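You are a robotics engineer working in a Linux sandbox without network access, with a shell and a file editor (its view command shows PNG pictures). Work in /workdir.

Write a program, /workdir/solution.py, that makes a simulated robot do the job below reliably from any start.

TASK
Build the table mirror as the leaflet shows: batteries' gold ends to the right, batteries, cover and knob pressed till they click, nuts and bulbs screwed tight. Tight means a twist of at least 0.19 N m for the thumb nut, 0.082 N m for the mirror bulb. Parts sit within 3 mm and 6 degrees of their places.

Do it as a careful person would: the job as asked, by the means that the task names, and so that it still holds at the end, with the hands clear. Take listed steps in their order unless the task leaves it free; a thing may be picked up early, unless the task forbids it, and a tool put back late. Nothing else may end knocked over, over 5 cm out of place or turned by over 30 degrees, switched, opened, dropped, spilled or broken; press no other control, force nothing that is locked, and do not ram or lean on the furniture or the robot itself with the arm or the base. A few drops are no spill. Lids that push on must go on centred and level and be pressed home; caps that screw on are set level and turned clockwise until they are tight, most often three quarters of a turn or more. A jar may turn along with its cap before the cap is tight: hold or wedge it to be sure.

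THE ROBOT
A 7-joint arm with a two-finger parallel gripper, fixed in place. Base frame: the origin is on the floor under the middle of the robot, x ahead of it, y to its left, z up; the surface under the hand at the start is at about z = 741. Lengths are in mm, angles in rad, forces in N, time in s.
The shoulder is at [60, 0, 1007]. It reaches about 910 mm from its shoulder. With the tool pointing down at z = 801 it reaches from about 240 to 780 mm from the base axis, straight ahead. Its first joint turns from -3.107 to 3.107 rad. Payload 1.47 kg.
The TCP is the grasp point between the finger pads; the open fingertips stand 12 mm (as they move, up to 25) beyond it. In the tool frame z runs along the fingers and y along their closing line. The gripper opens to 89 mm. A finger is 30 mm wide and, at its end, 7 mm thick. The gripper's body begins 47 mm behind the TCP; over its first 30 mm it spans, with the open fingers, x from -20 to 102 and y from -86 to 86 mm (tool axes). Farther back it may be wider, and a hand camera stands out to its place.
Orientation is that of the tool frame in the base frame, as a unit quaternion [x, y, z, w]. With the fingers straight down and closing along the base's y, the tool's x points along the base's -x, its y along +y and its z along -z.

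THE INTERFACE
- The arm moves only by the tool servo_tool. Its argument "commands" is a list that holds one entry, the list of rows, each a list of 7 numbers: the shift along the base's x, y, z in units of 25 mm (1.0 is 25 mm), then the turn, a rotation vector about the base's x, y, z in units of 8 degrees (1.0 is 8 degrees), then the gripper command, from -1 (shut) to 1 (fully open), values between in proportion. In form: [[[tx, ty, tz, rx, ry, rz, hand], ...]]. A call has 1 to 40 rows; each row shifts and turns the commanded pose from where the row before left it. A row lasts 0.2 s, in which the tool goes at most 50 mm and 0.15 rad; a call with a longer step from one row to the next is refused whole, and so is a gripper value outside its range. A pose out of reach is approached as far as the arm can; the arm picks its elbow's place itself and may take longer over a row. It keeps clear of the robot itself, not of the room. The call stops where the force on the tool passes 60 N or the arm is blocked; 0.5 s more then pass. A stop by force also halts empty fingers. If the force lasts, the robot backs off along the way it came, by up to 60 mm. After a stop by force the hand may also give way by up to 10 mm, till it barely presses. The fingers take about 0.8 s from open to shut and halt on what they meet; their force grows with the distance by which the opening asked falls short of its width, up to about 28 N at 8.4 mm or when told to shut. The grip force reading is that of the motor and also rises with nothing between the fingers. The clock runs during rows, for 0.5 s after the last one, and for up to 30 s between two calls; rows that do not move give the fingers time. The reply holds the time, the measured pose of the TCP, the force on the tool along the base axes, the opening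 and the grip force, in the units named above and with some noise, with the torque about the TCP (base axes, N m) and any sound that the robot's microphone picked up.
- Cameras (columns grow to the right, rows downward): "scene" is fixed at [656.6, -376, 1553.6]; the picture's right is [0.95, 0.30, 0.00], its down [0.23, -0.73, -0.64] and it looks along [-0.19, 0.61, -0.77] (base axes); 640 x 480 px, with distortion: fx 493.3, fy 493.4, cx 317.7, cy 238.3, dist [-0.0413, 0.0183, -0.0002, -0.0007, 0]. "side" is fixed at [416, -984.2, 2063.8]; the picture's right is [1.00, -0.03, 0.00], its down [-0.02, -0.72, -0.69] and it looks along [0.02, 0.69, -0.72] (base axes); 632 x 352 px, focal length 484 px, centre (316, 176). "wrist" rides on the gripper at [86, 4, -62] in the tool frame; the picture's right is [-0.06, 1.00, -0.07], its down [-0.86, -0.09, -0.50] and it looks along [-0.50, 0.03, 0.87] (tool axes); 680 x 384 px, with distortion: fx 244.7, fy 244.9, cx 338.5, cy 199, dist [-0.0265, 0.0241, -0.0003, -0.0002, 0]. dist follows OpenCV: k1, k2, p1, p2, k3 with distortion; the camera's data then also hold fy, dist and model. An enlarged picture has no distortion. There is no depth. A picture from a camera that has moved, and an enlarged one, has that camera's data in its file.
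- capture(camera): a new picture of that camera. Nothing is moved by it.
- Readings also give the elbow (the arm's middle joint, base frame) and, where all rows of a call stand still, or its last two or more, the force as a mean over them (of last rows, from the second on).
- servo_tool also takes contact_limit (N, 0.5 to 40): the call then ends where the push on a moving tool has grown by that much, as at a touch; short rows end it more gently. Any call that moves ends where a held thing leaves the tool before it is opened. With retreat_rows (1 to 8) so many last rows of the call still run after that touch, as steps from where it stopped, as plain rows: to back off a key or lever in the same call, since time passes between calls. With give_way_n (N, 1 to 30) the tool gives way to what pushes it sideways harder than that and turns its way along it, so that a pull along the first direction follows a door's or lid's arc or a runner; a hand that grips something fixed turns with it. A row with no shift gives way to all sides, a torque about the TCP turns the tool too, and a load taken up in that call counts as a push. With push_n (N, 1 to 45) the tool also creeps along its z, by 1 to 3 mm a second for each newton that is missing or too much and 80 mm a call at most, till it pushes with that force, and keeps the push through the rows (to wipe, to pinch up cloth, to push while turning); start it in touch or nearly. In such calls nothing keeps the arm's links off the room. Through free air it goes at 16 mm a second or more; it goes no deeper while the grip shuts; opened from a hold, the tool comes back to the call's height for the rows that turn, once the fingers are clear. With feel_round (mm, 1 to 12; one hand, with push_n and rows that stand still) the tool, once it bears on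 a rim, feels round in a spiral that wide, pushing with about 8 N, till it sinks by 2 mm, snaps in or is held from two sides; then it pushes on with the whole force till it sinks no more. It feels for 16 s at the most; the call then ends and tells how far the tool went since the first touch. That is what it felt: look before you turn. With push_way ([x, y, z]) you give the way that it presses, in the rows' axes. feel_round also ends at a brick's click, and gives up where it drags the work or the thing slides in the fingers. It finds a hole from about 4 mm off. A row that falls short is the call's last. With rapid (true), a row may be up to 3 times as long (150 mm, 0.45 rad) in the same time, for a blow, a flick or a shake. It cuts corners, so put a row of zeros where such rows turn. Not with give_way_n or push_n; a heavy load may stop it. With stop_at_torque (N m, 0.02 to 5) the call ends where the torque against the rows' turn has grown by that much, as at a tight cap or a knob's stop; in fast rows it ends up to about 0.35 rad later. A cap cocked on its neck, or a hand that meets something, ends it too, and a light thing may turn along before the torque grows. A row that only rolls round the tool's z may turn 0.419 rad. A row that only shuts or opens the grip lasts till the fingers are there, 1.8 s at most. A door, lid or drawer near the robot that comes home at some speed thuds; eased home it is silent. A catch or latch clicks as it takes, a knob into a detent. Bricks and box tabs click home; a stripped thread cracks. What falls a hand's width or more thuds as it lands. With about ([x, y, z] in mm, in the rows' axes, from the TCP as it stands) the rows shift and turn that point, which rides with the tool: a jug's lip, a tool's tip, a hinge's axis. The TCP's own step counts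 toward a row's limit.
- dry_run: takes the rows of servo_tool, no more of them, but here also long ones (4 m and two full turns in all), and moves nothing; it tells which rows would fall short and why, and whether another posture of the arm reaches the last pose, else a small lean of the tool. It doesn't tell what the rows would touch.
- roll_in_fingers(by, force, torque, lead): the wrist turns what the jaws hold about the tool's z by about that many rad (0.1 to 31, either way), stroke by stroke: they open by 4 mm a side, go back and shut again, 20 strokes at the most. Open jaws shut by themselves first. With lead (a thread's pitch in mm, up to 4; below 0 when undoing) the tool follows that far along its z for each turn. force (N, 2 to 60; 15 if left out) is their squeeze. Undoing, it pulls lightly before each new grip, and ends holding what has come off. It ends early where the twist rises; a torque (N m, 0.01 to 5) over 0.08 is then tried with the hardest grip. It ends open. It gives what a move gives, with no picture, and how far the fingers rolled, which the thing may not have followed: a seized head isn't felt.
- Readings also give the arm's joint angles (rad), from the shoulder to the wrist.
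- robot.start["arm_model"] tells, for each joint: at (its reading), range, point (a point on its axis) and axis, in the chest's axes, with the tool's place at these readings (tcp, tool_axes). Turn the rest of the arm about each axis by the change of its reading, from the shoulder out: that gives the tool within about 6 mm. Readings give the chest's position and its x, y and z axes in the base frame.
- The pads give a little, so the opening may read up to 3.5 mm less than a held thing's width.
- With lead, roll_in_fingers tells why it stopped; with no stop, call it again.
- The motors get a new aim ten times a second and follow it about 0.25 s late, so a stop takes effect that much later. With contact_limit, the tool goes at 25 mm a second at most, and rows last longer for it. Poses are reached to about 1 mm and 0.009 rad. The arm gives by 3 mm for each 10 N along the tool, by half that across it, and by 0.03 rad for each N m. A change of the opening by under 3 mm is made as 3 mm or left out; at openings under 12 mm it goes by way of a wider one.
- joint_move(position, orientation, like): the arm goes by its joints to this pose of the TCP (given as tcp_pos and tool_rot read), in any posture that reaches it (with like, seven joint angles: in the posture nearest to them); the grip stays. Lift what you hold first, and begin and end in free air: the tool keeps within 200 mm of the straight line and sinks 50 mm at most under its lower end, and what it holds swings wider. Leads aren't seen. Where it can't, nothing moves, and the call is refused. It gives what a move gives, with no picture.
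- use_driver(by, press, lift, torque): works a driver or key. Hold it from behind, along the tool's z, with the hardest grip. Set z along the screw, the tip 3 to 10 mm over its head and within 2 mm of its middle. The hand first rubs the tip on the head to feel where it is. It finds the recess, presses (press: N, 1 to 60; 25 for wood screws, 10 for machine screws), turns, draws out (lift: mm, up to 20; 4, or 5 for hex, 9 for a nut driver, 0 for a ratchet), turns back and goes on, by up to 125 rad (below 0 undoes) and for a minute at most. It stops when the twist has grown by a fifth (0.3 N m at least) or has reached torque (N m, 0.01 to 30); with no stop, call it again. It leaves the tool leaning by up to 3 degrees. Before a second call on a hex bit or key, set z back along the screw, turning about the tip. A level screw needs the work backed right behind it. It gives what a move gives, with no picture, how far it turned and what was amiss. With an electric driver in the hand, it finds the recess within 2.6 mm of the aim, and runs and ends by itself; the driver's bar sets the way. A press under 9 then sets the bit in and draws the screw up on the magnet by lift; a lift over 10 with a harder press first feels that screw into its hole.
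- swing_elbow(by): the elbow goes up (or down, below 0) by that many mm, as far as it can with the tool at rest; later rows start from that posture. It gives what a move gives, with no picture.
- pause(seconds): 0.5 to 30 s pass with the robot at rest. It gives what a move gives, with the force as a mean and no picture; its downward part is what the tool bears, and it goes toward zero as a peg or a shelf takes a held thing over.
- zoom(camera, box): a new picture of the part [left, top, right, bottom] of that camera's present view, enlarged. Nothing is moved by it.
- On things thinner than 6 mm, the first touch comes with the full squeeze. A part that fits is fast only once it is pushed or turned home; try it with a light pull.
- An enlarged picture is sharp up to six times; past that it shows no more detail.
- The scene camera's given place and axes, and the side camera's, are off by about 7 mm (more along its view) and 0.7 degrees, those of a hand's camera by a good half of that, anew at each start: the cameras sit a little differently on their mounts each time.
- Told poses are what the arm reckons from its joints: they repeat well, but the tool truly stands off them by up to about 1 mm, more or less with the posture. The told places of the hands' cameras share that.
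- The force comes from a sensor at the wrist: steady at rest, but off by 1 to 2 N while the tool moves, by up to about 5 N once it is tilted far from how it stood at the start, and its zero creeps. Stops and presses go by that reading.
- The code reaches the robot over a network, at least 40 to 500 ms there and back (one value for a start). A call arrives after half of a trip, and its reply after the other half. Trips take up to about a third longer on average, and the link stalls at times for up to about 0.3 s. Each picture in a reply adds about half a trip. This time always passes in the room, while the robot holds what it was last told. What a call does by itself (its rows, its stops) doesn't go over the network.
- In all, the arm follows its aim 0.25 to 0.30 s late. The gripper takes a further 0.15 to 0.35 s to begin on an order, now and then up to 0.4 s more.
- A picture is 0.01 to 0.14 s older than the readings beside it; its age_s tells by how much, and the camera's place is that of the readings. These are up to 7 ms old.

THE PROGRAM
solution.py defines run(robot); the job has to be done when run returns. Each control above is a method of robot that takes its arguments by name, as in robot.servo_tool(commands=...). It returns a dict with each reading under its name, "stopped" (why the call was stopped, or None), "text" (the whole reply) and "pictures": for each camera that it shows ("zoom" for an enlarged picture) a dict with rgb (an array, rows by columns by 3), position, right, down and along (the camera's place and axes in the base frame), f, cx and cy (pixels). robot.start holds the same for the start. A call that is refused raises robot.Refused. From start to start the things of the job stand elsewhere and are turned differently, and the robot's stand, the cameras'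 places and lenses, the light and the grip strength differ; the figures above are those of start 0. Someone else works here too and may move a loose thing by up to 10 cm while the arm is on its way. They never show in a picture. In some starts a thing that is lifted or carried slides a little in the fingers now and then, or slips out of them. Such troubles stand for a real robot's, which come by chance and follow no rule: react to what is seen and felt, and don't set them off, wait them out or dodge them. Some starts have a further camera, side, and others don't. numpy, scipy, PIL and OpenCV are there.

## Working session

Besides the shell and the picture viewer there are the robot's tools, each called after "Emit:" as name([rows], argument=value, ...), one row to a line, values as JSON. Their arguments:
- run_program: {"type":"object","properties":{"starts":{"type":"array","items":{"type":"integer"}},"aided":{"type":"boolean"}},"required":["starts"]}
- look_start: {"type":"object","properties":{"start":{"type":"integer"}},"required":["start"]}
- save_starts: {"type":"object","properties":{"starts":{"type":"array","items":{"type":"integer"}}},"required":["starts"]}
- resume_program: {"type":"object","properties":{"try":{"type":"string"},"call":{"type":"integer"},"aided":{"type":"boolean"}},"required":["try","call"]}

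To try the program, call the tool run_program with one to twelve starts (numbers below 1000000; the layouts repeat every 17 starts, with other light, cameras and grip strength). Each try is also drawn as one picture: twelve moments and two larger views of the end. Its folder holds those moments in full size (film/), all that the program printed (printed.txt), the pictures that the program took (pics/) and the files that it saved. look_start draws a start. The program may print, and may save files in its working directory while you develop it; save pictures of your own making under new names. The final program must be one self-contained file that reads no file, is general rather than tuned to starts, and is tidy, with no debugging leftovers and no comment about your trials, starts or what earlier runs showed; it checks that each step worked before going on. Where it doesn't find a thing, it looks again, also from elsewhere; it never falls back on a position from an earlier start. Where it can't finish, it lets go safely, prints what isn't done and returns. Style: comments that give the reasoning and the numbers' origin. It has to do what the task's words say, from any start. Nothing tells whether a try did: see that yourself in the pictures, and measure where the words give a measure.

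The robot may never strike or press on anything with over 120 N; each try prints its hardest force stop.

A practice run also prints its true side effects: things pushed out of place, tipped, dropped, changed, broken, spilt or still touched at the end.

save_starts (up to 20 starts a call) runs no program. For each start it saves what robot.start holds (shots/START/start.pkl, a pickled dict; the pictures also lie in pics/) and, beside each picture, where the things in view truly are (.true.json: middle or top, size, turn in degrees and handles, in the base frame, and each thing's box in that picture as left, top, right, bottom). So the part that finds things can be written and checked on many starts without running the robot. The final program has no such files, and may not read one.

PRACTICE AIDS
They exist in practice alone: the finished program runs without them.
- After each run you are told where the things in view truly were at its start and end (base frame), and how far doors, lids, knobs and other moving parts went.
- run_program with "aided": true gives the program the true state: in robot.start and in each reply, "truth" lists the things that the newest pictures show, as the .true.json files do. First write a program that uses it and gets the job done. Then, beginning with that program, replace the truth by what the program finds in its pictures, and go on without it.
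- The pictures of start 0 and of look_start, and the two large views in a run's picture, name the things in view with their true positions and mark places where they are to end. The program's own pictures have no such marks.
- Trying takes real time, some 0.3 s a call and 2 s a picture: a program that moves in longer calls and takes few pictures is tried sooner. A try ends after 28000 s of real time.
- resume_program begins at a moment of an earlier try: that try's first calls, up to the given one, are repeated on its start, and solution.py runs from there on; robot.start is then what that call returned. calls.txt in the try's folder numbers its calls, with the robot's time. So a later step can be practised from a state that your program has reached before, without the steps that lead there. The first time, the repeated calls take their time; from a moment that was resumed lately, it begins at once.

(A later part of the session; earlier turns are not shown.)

```bash
cd /workdir && cat src/a_geometry.py src/b_vision.py
```

```text
import functools
import itertools
from collections import namedtuple

import cv2
import numpy as np
from scipy.spatial.transform import Rotation

# ---------------------------------------------------------------------------
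# Geometry. Poses are 4 x 4 matrices; lengths are in mm and angles in rad.
# ---------------------------------------------------------------------------

X, Y, Z = np.eye(3)


def unit(v):
    v = np.asarray(v, float)
    return v / np.maximum(np.linalg.norm(v, axis=-1, keepdims=True), 1e-12)


def wrap(angle):
    return (angle + np.pi) % (2 * np.pi) - np.pi


def heading(v):
    return float(np.arctan2(v[1], v[0]))


def level(angle):
    """The horizontal unit vector with this heading."""
    return np.array([np.cos(angle), np.sin(angle), 0.0])


def pose(axes=np.eye(3), at=(0, 0, 0)):
    T = np.eye(4)
    T[:3, :3], T[:3, 3] = axes, at
    return T


def shift(by):
    return pose(at=by)


def raised(T, by):
    return shift(by * Z) @ T


def turn(rotvec):
    return pose(Rotation.from_rotvec(rotvec).as_matrix())


def frame(z, x, at=(0, 0, 0)):
    """The pose with this z axis whose x axis is as near as can be to x."""
    z = unit(z)
    y = unit(np.cross(z, x))
    return pose(np.c_[np.cross(y, z), y, z], at)


def inverse(T):
    return pose(T[:3, :3].T, -T[:3, 3] @ T[:3, :3])


def put(T, points):
    return np.asarray(points, float) @ T[:3, :3].T + T[:3, 3]


def turn_between(A, B):
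    """The rotation vector, in the base's axes, that takes pose A to pose B."""
    return Rotation.from_matrix(B[:3, :3] @ A[:3, :3].T).as_rotvec()


def angle_between(a, b):
    return float(np.arccos(np.clip(unit(a) @ unit(b), -1, 1)))


def gap(A, B):
    return float(np.linalg.norm(A[:3, 3] - B[:3, 3]))


class Solids:
    """A set of boxes and cylinders (axis z), for clearances and sight lines."""

    def __init__(self, poses=(), halves=(), rounds=()):
        self.T = np.reshape(poses, (-1, 4, 4))
        self.half = np.reshape(halves, (-1, 3)).astype(float)
        self.round = np.array(rounds, bool)

    @staticmethod
    def box(xs, ys, zs):
        span = np.array([xs, ys, zs], float)
        return Solids(shift(span.mean(1)), np.ptp(span, axis=1) / 2, [False])

    @staticmethod
    def cylinder(radius, zs, at=(0, 0)):
        return Solids(shift([*at, np.mean(zs)]), [radius, radius, np.ptp(zs) / 2], [True])

    def __add__(self, other):
        return Solids(np.r_[self.T, other.T], np.r_[self.half, other.half], np.r_[self.round, other.round])

    def __getitem__(self, which):
        return Solids(self.T[which], self.half[which], self.round[which])

    def placed(self, T, scale=1.0):
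        scaled = self.T.copy()
        scaled[:, :3, 3] *= scale
        return Solids(T @ scaled, self.half * scale, self.round)

    def near(self, point, reach):
        return self[self.distances([point])[:, 0] < reach]

    def _local(self, points):
        return (np.asarray(points, float)[None] - self.T[:, None, :3, 3]) @ self.T[:, :3, :3]

    def distances(self, points):
        q = np.abs(self._local(points))
        q[self.round, :, 0] = np.hypot(q[self.round, :, 0], q[self.round, :, 1])
        q[self.round, :, 1] = 0
        q -= self.half[:, None]
        return np.linalg.norm(np.maximum(q, 0), axis=2) + np.minimum(q.max(2), 0)

    def distance(self, points):
        """Signed distance from each point to the nearest solid."""
        return self.distances(points).min(0, initial=1e3)

    def hide(self, eye, points, grow):
        """Which points lie behind a solid, as seen from eye, if the solids are larger by grow."""
        o = self._local([eye])
        d = self._local(points) - o + 1e-9
        half = np.maximum(self.half + grow, 1e-3)[:, None]
        a, b = (-half - o) / d, (half - o) / d
        enter, leave = np.minimum(a, b).max(2), np.maximum(a, b).min(2)
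        o, d, radius = o[self.round, :, :2], d[self.round, :, :2], half[self.round, :, 0]
        dd, od = (d * d).sum(2), (o * d).sum(2)
        root = np.sqrt(np.maximum(od ** 2 - dd * ((o * o).sum(2) - radius ** 2), 0))
        enter[self.round] = np.maximum(enter[self.round], (-od - root) / dd)
        leave[self.round] = np.minimum(leave[self.round], (-od + root) / dd)
        return ((enter < leave) & (enter < 1) & (enter > 0)).any(0)

    def skin(self, step):
        """Points on the surfaces, about step apart."""
        parts = []
        for T, half, is_round in zip(self.T, self.half, self.round):
            ticks = [np.linspace(-1, 1, int(np.ceil(2 * h / step)) + 1) for h in half]
            q = np.stack(np.meshgrid(*ticks), -1).reshape(-1, 3)
            q = q[np.abs(q).max(1) == 1]
            if is_round:
                q[:, :2] = unit(q[:, :2]) * np.abs(q[:, :2]).max(1, keepdims=True)
            parts.append(put(T, q * half))
        return np.concatenate(parts)


class Hull:
    """Points on solids that move with the tool, to measure their room."""

    def __init__(self, solids):
        self.centres, self.radii = solids.T[:, :3, 3], np.linalg.norm(solids.half, axis=1)
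        steps = np.maximum(self.radii / 8, 3)
        self.skins = [solids[[k]].skin(step) for k, step in enumerate(steps)]
        self.allowance = steps - 3      # large solids have fewer points and are given more room for it

    def clearance(self, T, obstacles, enough):
        """The least distance to the obstacles at tool pose T, if it is less than enough."""
        close = obstacles.distances(put(T, self.centres)) - self.radii - self.allowance < enough
        return min([enough] + [obstacles[close[:, k]].distance(put(T, self.skins[k])).min() - self.allowance[k]
                               for k in np.flatnonzero(close.any(0))])
# ---------------------------------------------------------------------------
# Seeing: every pose is measured by laying a model's edges on the pictures.
# ---------------------------------------------------------------------------

ANY, WHITE, CREAM, PINK, WARM, DARK, RED, STEEL, GLASS = range(9)


def above(value, limit, width):
    """A soft step from 0 to 1 at limit."""
    return 0.5 + 0.5 * np.tanh((value - limit) / width)


def likeness(rgb, colour):
    """How well white-balanced pixels match a colour, from 0 to 1.

    Ratios of channels are used, since the exposure changes with every picture.
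    As (log r/g, log g/b) the table is near (-0.17, 0.22), wood (0.27, 0.46),
    brass (0.27, 0.85), the bulbs (0.03, 0.1) and the pink plastic (0.2 to 0.7, 0.1).
    """
    log = np.log(np.maximum(rgb, 0) + 6)
    a, b, value = log[..., 0] - log[..., 1], log[..., 1] - log[..., 2], rgb.max(-1)
    if colour == WHITE:
        return above(0.12, np.abs(a - 0.02), 0.04) * above(0.2, np.abs(b), 0.06) * above(value, 70, 20)
    if colour == CREAM:
        return above(0.14, np.abs(a - 0.04), 0.04) * above(0.3, np.abs(b), 0.07) * above(value, 65, 20)
    if colour == PINK:
        return above(a, 0.11, 0.04) * above(0.42 * a + 0.11, b, 0.06) * above(value, 35, 12)
    if colour == WARM:
        return above(b, np.maximum(0.42 * a + 0.12, 0.24), 0.06) * above(a, 0.03, 0.05)
    if colour == DARK:
        return above(70, value, 25)
    if colour == RED:
        return above(a, 0.6, 0.2) * above(0.5 * a, b, 0.1)
    if colour == STEEL:
        return above(a, -0.14, 0.06)
    if colour == GLASS:
        return above(0.09, b, 0.04) * above(0.05, a, 0.04) * above(value, 70, 20)
    return np.ones(rgb.shape[:-1], np.float32)


class Lens:
    """What is known of the wrist camera: its seat on the tool and its colour cast."""

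    def __init__(self, told_seat):
        self.told_seat = told_seat
        self.seat = told_seat.copy()
        self.balance = np.ones(3, np.float32)


def camera_pose(picture):
    axes = np.c_[picture["right"], picture["down"], picture["along"]]
    return pose(Rotation.from_matrix(axes).as_matrix(), picture["position"])


class View:
    """An enlarged, and therefore undistorted, picture of the wrist camera."""

    def __init__(self, picture, lens, width):
        self.lens, self.width, self.f = lens, width, picture["f"]
        self.rgb = cv2.GaussianBlur(np.float32(picture["rgb"]), (0, 0), 0.8)
        self.size = np.array(self.rgb.shape[1::-1])
        self.centre = np.array([picture["cx"], picture["cy"]]) - 0.5    # pixel centres at whole numbers
        self.told = camera_pose(picture)

    @property
    def tool(self):
        return self.told @ inverse(self.lens.told_seat)

    @property
    def T(self):
        return self.tool @ self.lens.seat

    @property
    def eye(self):
        return self.T[:3, 3]

    def project(self, points):
        q = put(inverse(self.T), points)
        return self.f * q[..., :2] / np.maximum(q[..., 2:], 1) + self.centre

    def holds(self, uv, margin=1):
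        return ((uv >= margin) & (uv < self.size - 1 - margin)).all(-1)

    def on_plane(self, uv, height):
        """Where the sight lines through these pixels meet a horizontal plane."""
        xy = (np.asarray(uv, float) - self.centre) / self.f
        rays = np.concatenate([xy, np.ones_like(xy[..., :1])], -1) @ self.T[:3, :3].T
        return self.eye + rays * (height - self.eye[2]) / np.minimum(rays[..., 2:], -0.05)

    def colours(self, uv):
        """White-balanced colours at a two-dimensional array of pixel places."""
        return cv2.remap(self.rgb, np.float32(uv), None, cv2.INTER_LINEAR,
                         borderMode=cv2.BORDER_REPLICATE) * self.lens.balance

    def hand(self):
        return hand_solids(self.width, with_camera=False).placed(self.tool)


class Shape:
    """A thing's model at the nominal size: its solids and the edges that show.

    An edge has the normals of its two faces. It is an outline where just one of
    them faces the camera and a crease where both do. A mark (paint, a hole's
    rim) has its face's normal and the way from its colour outwards.
    """

    def __init__(self):
        self.solids = Solids()
        self.lines, self.rings, self.cones = [], [], []

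    def skin(self):
        return self.solids.skin(5)

    @property
    def middle(self):
        return (self.skin.min(0) + self.skin.max(0)) / 2

    @property
    def radius(self):
        return np.linalg.norm(self.skin - self.middle, axis=1).max()

    def line(self, a, b, first, second, colour, mark=False):
        self.lines.append((np.array(a, float), np.array(b, float), first, second, colour, mark))

    def block(self, xs, ys, zs, colour=None, corner=0.0, solid=True):
        """A box; with rounded corners its upright edges are left out."""
        if solid:
            self.solids += Solids.box(xs, ys, zs)
        if colour is None:
            return
        span = np.array([xs, ys, zs], float)
        for k in range(2 if corner else 3):
            i, j = (k + 1) % 3, (k + 2) % 3
            for p, q in itertools.product((0, 1), repeat=2):
                ends = np.zeros((2, 3))
                ends[:, i], ends[:, j], ends[:, k] = span[i, p], span[j, q], span[k] + [corner, -corner]
                self.line(*ends, np.eye(3)[i] * (2 * p - 1), np.eye(3)[j] * (2 * q - 1), colour)

    def patch(self, xs, ys, z, colour):
        """A rectangular mark on a face that looks up."""
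        for k in (0, 1):
            self.line((xs[k], ys[0], z), (xs[k], ys[1], z), Z, X * (2 * k - 1), colour, True)
            self.line((xs[0], ys[k], z), (xs[1], ys[k], z), Z, Y * (2 * k - 1), colour, True)

    def hole(self, radius, z, at=(0, 0)):
        self.rings.append((np.array([*at, z], float), radius, (0, 1), (1, 0), ANY, True))

    def lathe(self, profile, colour, at=(0, 0), smooth=False, solid=True):
        """A turned body; its profile lists (radius, z) from the foot up."""
        profile = np.array(profile, float)
        normals = unit(np.diff(profile, axis=0) @ [[0, -1], [1, 0]])
        normals = np.r_[[[0, -1]], normals, [[0, 1]]]
        for k, (radius, z) in enumerate(profile):
            if radius:
                self.rings.append((np.array([*at, z]), radius, *normals[k:k + 2], colour, None if smooth else False))
        for low, high, normal in zip(profile, profile[1:], normals[1:]):
            if high[1] > low[1]:
                self.cones.append((np.array([*at, 0.0]), low, high, normal, colour))
                if solid:
                    self.solids += Solids.cylinder((low[0] + high[0]) / 2, (low[1], high[1]), at)

    def edges(self, eye, step):
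        """Points on the edges that face eye, with tangent, outward way, colour and weight."""
        found = []

        def add(points, tangents, first, second, colour, mark):
            sight = unit(eye - points)
            one, two = (sight * first).sum(1), (sight * second).sum(1)
            crease = (one > 0.05) & (two > 0.05) & (mark is False)
            keep = one > 0.2 if mark else crease | ((one > 0) != (two > 0))
            rows = np.zeros((len(points), 11))
            rows[:, :3], rows[:, 3:6], rows[:, 6:9] = points, tangents, second if mark else first + second
            rows[:, 9], rows[:, 10] = np.where(crease, ANY, colour), np.where(crease, 0.4, 1)
            found.append(rows[keep])

        def along(a, b):
            count = max(1, int(np.linalg.norm(b - a) / step))
            return a + (np.arange(count)[:, None] + 0.5) / count * (b - a)

        for a, b, *rest in self.lines:
            add(along(a, b), unit(b - a), *rest)
        for centre, radius, first, second, *rest in self.rings:
            angles = np.linspace(0, 2 * np.pi, max(12, int(6.3 * radius / step)), endpoint=False)
            out = np.c_[np.cos(angles), np.sin(angles), 0 * angles]
            add(centre + radius * out, np.cross(Z, out), out * first[0] + Z * first[1],
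                out * second[0] + Z * second[1], *rest)
        for foot, low, high, normal, colour in self.cones:
            # A cone's outline lies where its normal is square to the sight line.
            e = eye - foot
            cosine = (normal[0] * low[0] - normal[1] * (e[2] - low[1])) / (normal[0] * np.hypot(*e[:2]) + 1e-9)
            for side in (-1, 1) if abs(cosine) < 0.98 else ():
                out = level(heading(e) + side * np.arccos(cosine))
                a, b = foot + out * low[0] + Z * low[1], foot + out * high[0] + Z * high[1]
                add(along(a, b), unit(b - a), unit(eye - a), out * normal[0] + Z * normal[1], colour, True)
        return np.concatenate(found)


class Thing:
    """A thing of some kind, with its pose and size factor."""

    def __init__(self, kind, T, scale):
        self.kind, self.shape, self.T, self.scale = kind, SHAPES[kind], T, scale

    def at(self, *point):
        """A point given in the nominal model's axes, in the base frame."""
        return put(self.T, np.array(point, float) * self.scale)

    @property
    def middle(self):
        return self.at(*self.shape.middle)

    def skin(self):
        return put(self.T, self.shape.skin * self.scale)

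    def solids(self):
        return self.shape.solids.placed(self.T, self.scale)

    def moved(self, T):
        return Thing(self.kind, T, self.scale)


def all_solids(things):
    return sum((thing.solids() for thing in things), Solids())


class Edges:
    """A thing's visible edge points in one view, each with the picture's edges near it."""

    def __init__(self, thing, view, reach, others):
        self.view = view
        eye = view.eye
        own = thing.solids()
        mm_per_px = max(own.distance([eye])[0], 40) / view.f
        rows = thing.shape.edges(put(inverse(thing.T), eye) / thing.scale, 5 * mm_per_px)
        rows = rows[view.holds(view.project(put(thing.T, rows[:, :3] * thing.scale)), 4)]
        rows = rows[::len(rows) // 700 + 1]
        points = put(thing.T, rows[:, :3] * thing.scale)
        # Edge points lie on their own solids: they are tested from a little way off them.
        lifted = points + 0.8 * unit(rows[:, 6:9]) @ thing.T[:3, :3].T + 2 * unit(eye - points)
        seen = ~(own.hide(eye, lifted, -0.4) | others.hide(eye, lifted, 0.2) | view.hand().hide(eye, points, 1.2))
        rows, points = rows[seen], points[seen]
        self.model, self.weight, self.count = rows[:, :3], rows[:, 10], len(rows)
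        if not self.count:
            return
        self.uv = view.project(points)
        tangent = unit(view.project(points + 0.1 * rows[:, 3:6] @ thing.T[:3, :3].T) - self.uv)
        outward = view.project(points + 0.1 * rows[:, 6:9] @ thing.T[:3, :3].T) - self.uv
        self.normal = tangent @ [[0, -1], [1, 0]]
        self.normal *= np.where((self.normal * outward).sum(1) < 0, -1, 1)[:, None]
        self.mm = put(inverse(view.T), points)[:, 2] / view.f
        self._search(tangent, rows[:, 9].astype(int), int(np.clip(reach / np.median(self.mm), 3, 60)))

    def _search(self, tangent, colours, reach):
        """Rate each colour step along the normals, the more if the right colour ends there."""
        ticks = np.arange(-reach - 3, reach + 4)
        uv = self.uv[:, None] + ticks[:, None] * self.normal[:, None]
        rgb = sum(self.view.colours(uv + k * tangent[:, None]) for k in (-1.5, 0, 1.5)) / 3
        slope = np.sqrt(rgb[:, 2:] + 8) - np.sqrt(rgb[:, :-2] + 8)
        grey = slope.mean(2, keepdims=True)
        step = np.linalg.norm(grey + 3 * (slope - grey), axis=2)    # a shadow changes the grey alone
        left, middle, right = step[:, 1:-3], step[:, 2:-2], step[:, 3:-1]
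        peak = (middle >= left) & (middle > right) & (middle > 0.3) & self.view.holds(uv[:, 3:-3])
        self.offset = ticks[3:-3] + 0.5 * (right - left) / np.maximum(2 * middle - left - right, 1e-6) * peak
        self.rating = peak * middle / (middle + 1.2)
        for colour in set(colours) - {ANY}:
            match = likeness(rgb[colours == colour], colour)
            self.rating[colours == colour] *= (0.08 + 0.92 * match[:, 1:-5]) * (1 - 0.75 * match[:, 5:-1])
        self.rating[colours == ANY] *= 0.7

    def compare(self, thing, spread):
        """Each point's miss in mm from its likeliest edge, that edge's rating, and the way of the miss."""
        T = self.view.T
        q = put(inverse(T) @ thing.T, self.model * thing.scale)
        now = ((self.view.f * q[:, :2] / q[:, 2:] + self.view.centre - self.uv) * self.normal).sum(1)
        miss = (self.offset - now[:, None]) * self.mm[:, None]
        rating = self.rating * np.exp(-0.5 * (miss / np.maximum(spread, 0.8 * self.mm)[:, None]) ** 2)
        best = np.arange(self.count), rating.argmax(1)
        way = np.c_[self.normal, -(self.normal * q[:, :2]).sum(1) / q[:, 2]] @ T[:3, :3].T
        return miss[best], rating[best], way


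def fit(thing, views, reach, slide, tilt, others=Solids(), about=None, resize=0.0, reseat=False):
    """Move a thing till its edges lie on those of the views; return the share that do.

    reach is how far off it may be. slide and tilt tell how sure its pose is
    beforehand (standard deviations) along and round the axes of the frame
    about, by default its own; resize is the same for its size. With reseat the
    camera's seat is fitted too: it is told to about 5 mm and 0.008 rad.
    """
    lens = views[0].lens
    doubt = np.r_[np.ones(3) * slide, np.ones(3) * tilt, resize, np.repeat([5, 0.008], 3) * reseat]
    about = thing.T if about is None else about
    relative, gone, share = inverse(about) @ thing.T, np.zeros(13), 0.0
    for search in (reach, max(reach / 3, 0.9), 0.9)[:3 if reach > 2.7 else 2]:
        sets = [edges for view in views if (edges := Edges(thing, view, search, others)).count > 3]
        if not sets:
            return 0.0
        for spread in np.maximum(search * np.array([0.6, 0.5, 0.4, 0.3, 0.22, 0.22]), 0.25):
            normal_matrix, pull = np.eye(13), -gone
            for edges in sets:
                miss, rating, way = edges.compare(thing, spread)
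                own, arm = way @ about[:3, :3], put(relative, edges.model * thing.scale)
                seen, sight = way @ edges.view.T[:3, :3], put(inverse(edges.view.T) @ about, arm)
                J = np.c_[own, np.cross(arm, own), (arm * own).sum(1), -seen, -np.cross(sight, seen)] * doubt
                # Errors of neighbouring points go together: a view counts as 40 points at the most.
                error = np.maximum(spread, edges.mm) / 2
                weight = rating * edges.weight * min(1, 40 / edges.count) / error ** 2
                normal_matrix += J.T @ (J * weight[:, None])
                pull = pull + J.T @ (miss * weight)
            change = np.linalg.solve(normal_matrix, pull)
            gone += change
            change *= doubt
            about = about @ shift(change[:3]) @ turn(change[3:6])
            thing.T, thing.scale = about @ relative, thing.scale * (1 + change[6])
            lens.seat = lens.seat @ shift(change[7:10]) @ turn(change[10:])
        met = sum((edges.weight * np.minimum(edges.compare(thing, 0.45)[1] / 0.2, 1)).sum() for edges in sets)
        share = met / sum(edges.weight.sum() for edges in sets)
    return float(share)
```

```bash
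cd /workdir && cat src/c_shapes.py src/d_arm.py src/f_bench.py
```

```text
# ---------------------------------------------------------------------------
# Models. The kit's measures are those of the leaflet's plan view and of
# close-ups, for a base 260 mm long; all parts share one size factor.
# ---------------------------------------------------------------------------

DECK = 31.0                   # the base's top face
ROD_X, ROD_Y, ROD_TOP = 100.0, 44.0, 192.5
WELL_Y, CELL_PITCH = -26.0, 28.0
PLUS_X = 42.0                 # the red marks, at the batteries' gold ends
CUP_AT, KNOB_AT = (-85.0, -30.0), (85.0, -30.0)
SHAFT_TOP = 43.0
PILLAR_TOP, PANE_TOP = 130.0, 124.0
BAR_TOP, SOCKET_TOP, SOCKET_PITCH = 16.0, 29.5, 52.0
NUT_TOP, KNOB_TOP, CUP_TOP, COVER_TOP, BULB_TOP = 14.2, 17.0, 55.0, 14.0, 62.0
CELL_RADIUS, CELL_HALF, BULB_RADIUS = 7.0, 24.3, 14.0
TRAY_FLOOR, RIM_TOP, RACK_TOP = 5.0, 15.5, 20.0


def base_shape():
    shape = Shape()
    shape.block((-130, 130), (-70, 70), (3.3, DECK - 0.2), WHITE, corner=14, solid=False)
    wx, wy = 26.5, (WELL_Y - 31.2, WELL_Y + 31.2)
    for xs, ys in (((-130, -wx), (-70, 70)), ((wx, 130), (-70, 70)), ((-wx, wx), (-70, wy[0])), ((-wx, wx), (wy[1], 70))):
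        shape.block(xs, ys, (0, DECK))
    shape.block((-wx, wx), wy, (0, 10))
    for k, side in enumerate((-1, 1)):
        shape.line((side * wx, wy[0], DECK), (side * wx, wy[1], DECK), Z, -side * X, ANY)
        shape.line((-wx, wy[k], DECK), (wx, wy[k], DECK), Z, -side * Y, ANY)
        y = WELL_Y + side * CELL_PITCH / 2
        for a, b in ((3.2, 0.6), (0.6, 3.2)):
            shape.patch((PLUS_X - a, PLUS_X + a), (y - b, y + b), DECK, RED)
        shape.lathe([(4, DECK + 6), (4, ROD_TOP - 1.7), (2.9, ROD_TOP)], STEEL, (side * ROD_X, ROD_Y), smooth=True)
        xs = sorted((side * 84.3, side * 112))
        shape.patch(xs, (ROD_Y - 10.6, ROD_Y + 10.6), DECK + 4.7, ANY)
    shape.hole(20.5, DECK + 7, CUP_AT)
    shape.hole(23.4, DECK + 7, CUP_AT)
    shape.lathe([(3, DECK), (3, SHAFT_TOP - 1), (2.2, SHAFT_TOP)], ANY, KNOB_AT)
    return shape


def turned_shape(profile, colour, bore=0.0, smooth=False):
    shape = Shape()
    shape.lathe(profile, colour, smooth=smooth)
    if bore:
        shape.hole(bore, profile[-1][1])
    return shape


def battery_shape():
    """Its z runs from the middle to the gold end."""
    shape = Shape()
    shape.lathe([(CELL_RADIUS, -CELL_HALF), (CELL_RADIUS, 9.3)], DARK, smooth=True)
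    shape.rings.pop()
    shape.rings.append((9.3 * Z, CELL_RADIUS, (1, 0), (0, 1), DARK, True))
    shape.lathe([(CELL_RADIUS, 9.3), (CELL_RADIUS, CELL_HALF)], ANY, smooth=True)
    shape.rings.pop(-2)
    return shape


def cover_shape():
    shape = Shape()
    shape.block((-32, 32), (-36, 36), (1.3, 2.6), PINK, corner=4, solid=False)
    shape.block((-32, 32), (-36, 36), (0, 2.6))
    shape.block((-16, 16), (-6, 6), (2.6, COVER_TOP))
    return shape


def pillar_shape():
    """Its z is the bore's axis and its x points out of the groove."""
    shape = Shape()
    shape.block((-11, 15), (-10, 10), (0, PILLAR_TOP), PINK)
    shape.lines = [line for line in shape.lines if not (line[0][0] == line[1][0] == 15 and line[0][1] != line[1][1])]
    for side in (-1, 1):
        shape.line((15, side * 4.2, PILLAR_TOP), (15, side * 10, PILLAR_TOP), X, Z, PINK)
        shape.line((15, side * 2.6, 0), (15, side * 10, 0), X, -Z, PINK)
        shape.line((15, side * 2.6, 0), (15, side * 2.6, PILLAR_TOP - 8), X, side * Y, ANY, True)
    shape.hole(4.6, PILLAR_TOP)
    return shape


def pane_shape():
    """Its faces mirror the room, so only the bluish rims are of use."""
    shape = Shape()
    shape.block((-91.5, 91.5), (-2, 2), (0, PANE_TOP))
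    shape.patch((-91.5, 91.5), (-2, 2), PANE_TOP, GLASS)
    for x, y in itertools.product((-1, 1), repeat=2):
        shape.line((91.5 * x, 2 * y, 0), (91.5 * x, 2 * y, PANE_TOP), x * X, y * Y, ANY)
    return shape


def bar_shape():
    shape = Shape()
    shape.block((-118, 118), (-16, 16), (0, BAR_TOP), WHITE)
    for side in (-1, 1):
        shape.hole(4.5, BAR_TOP, (side * ROD_X, 0))
    for k in (-1, 0, 1):
        shape.lathe([(11.3, BAR_TOP), (11.3, SOCKET_TOP - 0.6), (10.7, SOCKET_TOP)], ANY, (k * SOCKET_PITCH, 0))
        shape.hole(6.7, SOCKET_TOP, (k * SOCKET_PITCH, 0))
    return shape


def tray_shape(fittings):
    shape = Shape()
    shape.block((-135, 135), (-115, 115), (0, RIM_TOP), WARM, corner=14, solid=False)
    shape.block((-135, 135), (-115, 115), (0, TRAY_FLOOR))
    for side in (-1, 1):
        shape.block(sorted((side * 130, side * 135)), (-115, 115), (0, RIM_TOP))
        shape.block((-135, 135), sorted((side * 110, side * 115)), (0, RIM_TOP))
    if fittings:
        shape.block((-100, 100), (58, 92), (TRAY_FLOOR, RACK_TOP), ANY)
        for x, y in itertools.product((-92, -58), (-30, -75)):
            shape.block((x - 3, x + 3), (y - 7.5, y + 7.5), (TRAY_FLOOR, 9))
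            for side in (-9, 9):
                shape.block((x - 3, x + 3), (y + side - 1.5, y + side + 1.5), (TRAY_FLOOR, 17.3))
                shape.patch((x - 2.8, x + 2.8), (y + side - 1.3, y + side + 1.3), 17.3, ANY)
    return shape


def leaflet_shape():
    """An A3 board that leans back; its origin is the middle of its lower edge."""
    shape, board = Shape(), turn(1.10 * X)
    shape.patch((-210, 210), (0, 297), 0, WHITE)
    shape.lines = [(*put(board, line[:4]), *line[4:]) for line in shape.lines]
    shape.solids = Solids.box((-210, 210), (0, 297), (-6, 0)).placed(board)
    return shape


SHAPES = {
    "leaflet": leaflet_shape(),
    "base": base_shape(), "battery": battery_shape(), "cover": cover_shape(), "pillar": pillar_shape(),
    "pane": pane_shape(), "bar": bar_shape(), "tray": tray_shape(False), "fitted tray": tray_shape(True),
    "nut": turned_shape([(13.4, 4.3), (13.4, NUT_TOP - 0.5), (12.9, NUT_TOP)], ANY, 4.3),
    "knob": turned_shape([(15, 0), (15, KNOB_TOP - 1), (14, KNOB_TOP)], PINK),
    "cup": turned_shape([(19.9, 1), (19.9, CUP_TOP - 0.5), (19.4, CUP_TOP)], ANY, 16.8),
    "bulb": turned_shape([(10.6, 12), (13, 16), (13, 24.5), (14, 32), (14, 48), (12.1, 55), (7, 60.1),
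                          (0, BULB_TOP)], CREAM, smooth=True),
}
SHAPES["bulb"].lathe([(3.5, 0.3), (5.7, 2.5), (5.7, 12)], ANY, smooth=True)


def fingertip(width):
    """How far the fingertips stand beyond the TCP: they swing on links of 55 mm."""
    return float(np.sqrt(55.0 ** 2 - (width / 2 - 8.9) ** 2) - 30.0)


def hand_solids(width, with_camera=True):
    """The hand in the tool's axes: finger plates, their ribs and links, the body and the camera."""
    tip, solids = fingertip(width), Solids()
    for side in (-1, 1):
        for x, inner, outer, back, front in ((16, 0, 7, 40, 0), (8, 7, 13.5, 42, 8), (13, 2, 17.5, 56, 40),
                                             (6, 15, 33, 70, 50), (6, 30, 51 - width / 9, 90, 60)):
            ys = side * (width / 2 + inner), side * (width / 2 + outer)
            solids += Solids.box((-x, x), ys, (tip - back, tip - front))
    solids += Solids.box((-22, 31), (-52, 52), (-80, -47)) + Solids.box((-38, 38), (-52, 52), (-160, -80))
    if with_camera:
        solids += Solids.box((-56, -32), (-22, 22), (-122, -80)) + Solids.cylinder(45, (-260, -160))
        solids += Solids.box(*[(-17, 17)] * 3).placed(shift([95, 0, -81]) @ turn(-0.52 * Y))
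        solids += Solids.box((36, 90), (-7, 7), (-130, -88))
    return solids


@functools.cache
def hand_hull(width):
    return Hull(hand_solids(width))
# ---------------------------------------------------------------------------
# The arm: its reach, and moves that are given as poses of the tool.
# ---------------------------------------------------------------------------

OPEN = 88.8                   # the widest opening


class Setback(Exception):
    """A step did not work; it may be tried again."""


class Chain:
    """The arm's kinematics, from the model in robot.start, for many poses at once."""

    def __init__(self, start):
        model = start["arm_model"]
        chest = pose(np.transpose(start["chest axes"]), start["chest position"])
        self.rest, self.points = np.array(model["at"]), put(chest, model["point"])
        self.axes = unit(model["axis"]) @ chest[:3, :3].T
        self.tool = chest @ frame(model["tool_axes"][2], model["tool_axes"][0], model["tcp"])
        self.shoulder = self.points[0]

    def forward(self, joints):
        """The tool's poses, how they change with each joint, and the joints' places."""
        T, axes, points = np.tile(np.eye(4), (len(joints), 1, 1)), [], []
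        for angles, axis, point in zip((joints - self.rest).T, self.axes, self.points):
            axes.append(T[:, :3, :3] @ axis)
            points.append(T[:, :3, :3] @ point + T[:, :3, 3])
            T[:, :3, :3] = T[:, :3, :3] @ Rotation.from_rotvec(angles[:, None] * axis).as_matrix()
            T[:, :3, 3] = points[-1] - T[:, :3, :3] @ point
        T, points = T @ self.tool, np.array(points)
        return T, np.concatenate([np.cross(axes, T[:, :3, 3] - points), axes], 2).transpose(1, 2, 0), points

    def solve(self, goals):
        """Joint angles with the elbow straight up, and each pose's ease: its least margin to a limit."""
        goals = np.reshape(goals, (-1, 4, 4))
        wrist = goals[:, :3, 3] - 247 * goals[:, :3, 2] - self.shoulder     # the sixth joint's place on the tool
        azimuth = np.arctan2(wrist[:, 1], wrist[:, 0])
        joints = np.tile([0, 0.3, 0, 1.7, 0, 1.14, 0.0], (len(goals), 1))
        joints[:, 0], joints[:, 6] = azimuth, azimuth - np.arctan2(goals[:, 1, 0], goals[:, 0, 0])
        free, weight = [0, 1, 3, 4, 5, 6], np.repeat([1 / 300, 1], 3)
        for _ in range(14):
            T, J, _ = self.forward(joints)
            twist = Rotation.from_matrix(goals[:, :3, :3] @ T[:, :3, :3].transpose(0, 2, 1)).as_rotvec()
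            miss, J = np.c_[goals[:, :3, 3] - T[:, :3, 3], twist] * weight, J[:, :, free] * weight[:, None]
            Jt = J.transpose(0, 2, 1)
            step = np.linalg.solve(Jt @ J + 1e-3 * np.eye(6), Jt @ miss[..., None])[..., 0]
            joints[:, free] += step / np.maximum(np.abs(step).max(1, keepdims=True) / 0.5, 1)
        joints[:, 6] = wrap(joints[:, 6])
        # The elbow is stretched at 0.40 rad, the wrist is singular at 0 and the roll ends at 3.05;
        # a wrist within 180 mm of the shoulder's axis meets the robot itself.
        ease = np.min([joints[:, 3] - 0.58, joints[:, 5] - 0.22, 2.9 - np.abs(joints[:, 6]), 2.85 - joints[:, 3],
                       2.0 - np.abs(joints[:, 4]), (np.hypot(wrist[:, 0], wrist[:, 1]) - 190) / 200], 0)
        return joints, np.where(np.abs(miss).max(1) < 0.004, ease, -1)

    def ease(self, goals):
        return self.solve(goals)[1]


def line(A, B, step, angle=0.1):
    """Poses after A on the straight way to B, at most step and angle apart."""
    rotvec = turn_between(A, B)
    count = int(np.ceil(max(gap(A, B) / step, np.linalg.norm(rotvec) / angle, 1)))
    return [pose((turn(rotvec * k) @ A)[:3, :3], (1 - k) * A[:3, 3] + k * B[:3, 3])
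            for k in np.arange(1, count + 1) / count]


class Arm:
    """The robot's controls. aim is the commanded pose, from which the rows count."""

    def __init__(self, robot):
        self.robot, self.reading, self.chain = robot, robot.start, Chain(robot.start)
        self.aim, self.opening, self.heard = self.tool, OPEN, ""
        self.camera = robot.capture(camera="wrist")["pictures"]["wrist"]
        self.lens = Lens(inverse(self.tool) @ camera_pose(self.camera))

    @property
    def tool(self):
        return pose(Rotation.from_quat(self.reading["tool_rot"]).as_matrix(), self.reading["tcp_pos"])

    @property
    def width(self):
        return self.reading["width"]

    @property
    def force(self):
        return np.array(self.reading.get("mean force", self.reading["ft_force"]))

    def call(self, control, **arguments):
        try:
            self.reading = getattr(self.robot, control)(**arguments)
        except self.robot.Refused as refusal:
            raise Setback(f"{control} was refused: {refusal}") from None
        self.heard += self.reading["text"]
        return self.reading["stopped"]

    def follow(self, poses, rest=0, **options):
        """Go through the poses, a row each, then stand for rest rows; return why it stopped, if it did."""
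        poses = list(poses) or [self.aim]
        poses += poses[-1:] * rest
        for first in range(0, len(poses), 40):
            rows = []
            for T in poses[first:first + 40]:
                rows.append(np.r_[(T[:3, 3] - self.aim[:3, 3]) / 25, turn_between(self.aim, T) / np.radians(8),
                                  2 * self.opening / OPEN - 1].tolist())
                self.aim = T
            if stopped := self.call("servo_tool", commands=[rows], **options):
                self.aim = self.tool
                return stopped
        return None

    def move(self, poses, rest=0):
        """Follow poses that lie in free air, in rows of at most 45 mm and 0.14 rad."""
        rows = [T for A, B in zip([self.aim] + poses, poses) for T in line(A, B, 45, 0.14)]
        if stopped := self.follow(rows, rest):
            raise Setback(stopped)

    def glide(self, goal, step=15.0, rest=0):
        self.move(line(self.aim, goal, step), rest)

    def feel_down(self, height, limit, step=2.0):
        """Creep straight down to that height; tell whether a push of limit newtons came first."""
        start = self.aim
        if not self.follow(line(start, raised(start, height - start[2, 3]), step), contact_limit=limit):
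            return False
        self.aim = raised(start, self.tool[2, 3] - start[2, 3])     # such a stop leaves the aim on the line
        return True

    def jaws(self, opening):
        self.opening = float(np.clip(opening, 0, OPEN))
        self.follow([])

    def swing(self, goal):
        """Go to goal by the joints, which also puts the elbow straight up; tell whether the robot would."""
        try:
            stopped = self.call("joint_move", position=goal[:3, 3].tolist(), like=self.chain.solve(goal)[0][0].tolist(),
                                orientation=Rotation.from_matrix(goal[:3, :3]).as_quat().tolist())
        except Setback:
            return False
        self.aim = self.tool if stopped else goal
        if stopped:
            raise Setback(stopped)
        return True

    def look(self, points=None, margin=10.0):
        """A view of the points and margin mm round them, or of all that the camera sees."""
        size = np.array(self.camera["rgb"].shape[1::-1], float)
        middle = half = size / 2
        if points is not None:
            q = put(inverse(self.tool @ self.lens.seat), np.reshape(points, (-1, 3)))
            px_per_mm = self.camera["f"] / np.maximum(q[:, 2:], 30)
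            uv = q[:, :2] * px_per_mm + [self.camera["cx"], self.camera["cy"]]
            low, high = np.clip([(uv - margin * px_per_mm).min(0), (uv + margin * px_per_mm).max(0)], 0, size)
            half = size / 2 * max(*(high - low) / size, 1 / 6)      # sharp up to six times
            middle = np.clip((low + high) / 2, half, size - half)
        box = np.clip([middle - half, middle + half], 0, size).ravel().tolist()
        return View(self.robot.zoom(camera="wrist", box=box)["pictures"]["zoom"], self.lens, self.width)
# ---------------------------------------------------------------------------
# The bench: what stands where, and how the hand gets about and looks at it.
# ---------------------------------------------------------------------------

class Bench:
    """All things that have been found, and the one in the hand with its pose in the tool's axes."""

    def __init__(self, robot):
        self.arm = Arm(robot)
        self.chain, self.lens = self.arm.chain, self.arm.lens
        self.table = 741.0          # as the task tells it, to about 1 cm, until it is measured
        self.things, self.held, self.in_hand = [], None, None

    def obstacles(self, *left_out):
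        table = Solids.box((-2e3, 2e3), (-2e3, 2e3), (self.table - 200, self.table))
        return table + all_solids(t for t in self.things if t is not self.held and t not in left_out)

    def outward(self, point):
        return unit((point - self.chain.shoulder) * [1, 1, 0])

    def within_reach(self, T):
        """T, drawn towards the middle of the arm's range as far as is needed."""
        if self.chain.ease(T)[0] > 0:
            return T
        way = self.outward(T[:3, 3])
        way *= np.sign(430 - way @ (T[:3, 3] - self.chain.shoulder))
        poses = [shift(way * by) @ T for by in range(0, 240, 6)]
        return poses[np.argmax(self.chain.ease(poses) > 0)]

    def forearm_room(self, joints, obstacles):
        """The clearance of the wrist and the forearm, taken as 55 mm in radius."""
        points = self.chain.forward(np.atleast_2d(joints))[2]
        return obstacles.distance(np.linspace(points[5], points[3], 10).reshape(-1, 3)).min() - 55

    def climb(self, start, height):
        """Poses from start straight up to height, or inwards too where the reach ends."""
        poses = line(start, raised(start, height - start[2, 3]), 25) if height > start[2, 3] + 1 else []
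        return [start] + [self.within_reach(T) for T in poses]

    def travel(self, goal):
        """Go up, across by the joints and down to goal, as low as leaves 18 mm round the hand and what it holds."""
        arm, obstacles = self.arm, self.obstacles()
        hulls = [hand_hull(round(max(arm.width, arm.opening)))]
        if self.held:
            hulls.append(Hull(self.held.moved(self.in_hand).solids()))
        most, way = 0.0, None
        for height in min(arm.aim[2, 3], goal[2, 3]) + np.arange(0, 420, 25):
            up, down = self.climb(arm.aim, height), self.climb(goal, height)
            first, last = self.chain.solve([up[-1], down[-1]])[0]
            joints = np.linspace(first, last, int(np.abs(last - first) @ [40, 25, 0, 25, 15, 15, 8]) + 3)
            across = list(self.chain.forward(joints)[0])
            bent = [T for leg in (up, down) for T in leg if np.hypot(*(T - leg[0])[:2, 3]) > 1]
            room = self.forearm_room(joints, obstacles)
            for T, hull in itertools.product(across + bent, hulls):
                if (room := hull.clearance(T, obstacles, min(room, 18))) <= most:
                    break
            if room > most:
                most, way = room, (up[1:], across, down[::-1])
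            if room >= 18:
                break
        if way is None:
            raise Setback("there is no free way for the hand")
        up, across, down = way
        if up:
            arm.move(up)
        if not arm.swing(down[0]):
            arm.move(across[1:-1] + down[:1])
        if down[1:]:
            arm.move(down[1:], rest=1)

    def viewpoint(self, point, distance, camera_side, aside=0.0, lean=0.0):
        """A tool pose that shows point 0.25 rad from the tool's axis, clear of the fingers, and aside rad sideways."""
        T = frame(-Z, level(camera_side)) @ turn(lean * Y)
        sight = unit([-0.25, np.tan(aside), 1])
        return shift(point) @ T @ shift(-self.lens.seat[:3, 3] - distance * sight)

    def stereo(self, point, distance, left_out=()):
        """Two tool poses that show point freely from directions 0.8 rad apart, the nearer pose first."""
        obstacles, hull = self.obstacles(), hand_hull(round(max(self.arm.width, self.arm.opening)))
        screens = self.obstacles(*left_out)
        now, best = np.array(self.arm.reading["joint angles"]), (np.inf, None)
        for farther, side, lean in itertools.product((0, 50, 100, 160), np.radians(range(0, 360, 30)), (0, 0.25)):
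            cost = farther / 60 + lean
            if cost >= best[0]:
                continue
            pair = np.array([self.viewpoint(point, distance + farther, side, aside, lean) for aside in (-0.4, 0.4)])
            joints, ease = self.chain.solve(pair)
            away = np.abs(joints - now).sum(1)
            cost += 0.15 * away.min()
            if cost < best[0] and ease.min() > 0 and min(hull.clearance(T, obstacles, 20) for T in pair) >= 20:
                spots = point + 8 * np.array([X, -X, Y, -Y]) + 8 * Z
                cost += sum(screens.hide((T @ self.lens.seat)[:3, 3], spots, 0).sum() for T in pair)
                best = min(best, (cost, pair[np.argsort(away)]), key=lambda choice: choice[0])
        if best[1] is None:
            raise Setback("the camera cannot get a view of it")
        return best[1]

    def look_twice(self, point, margin, distance, left_out=()):
        views = []
        for T in self.stereo(point, distance, left_out):
            self.travel(T)
            views.append(self.arm.look(point, margin))
        return views
```

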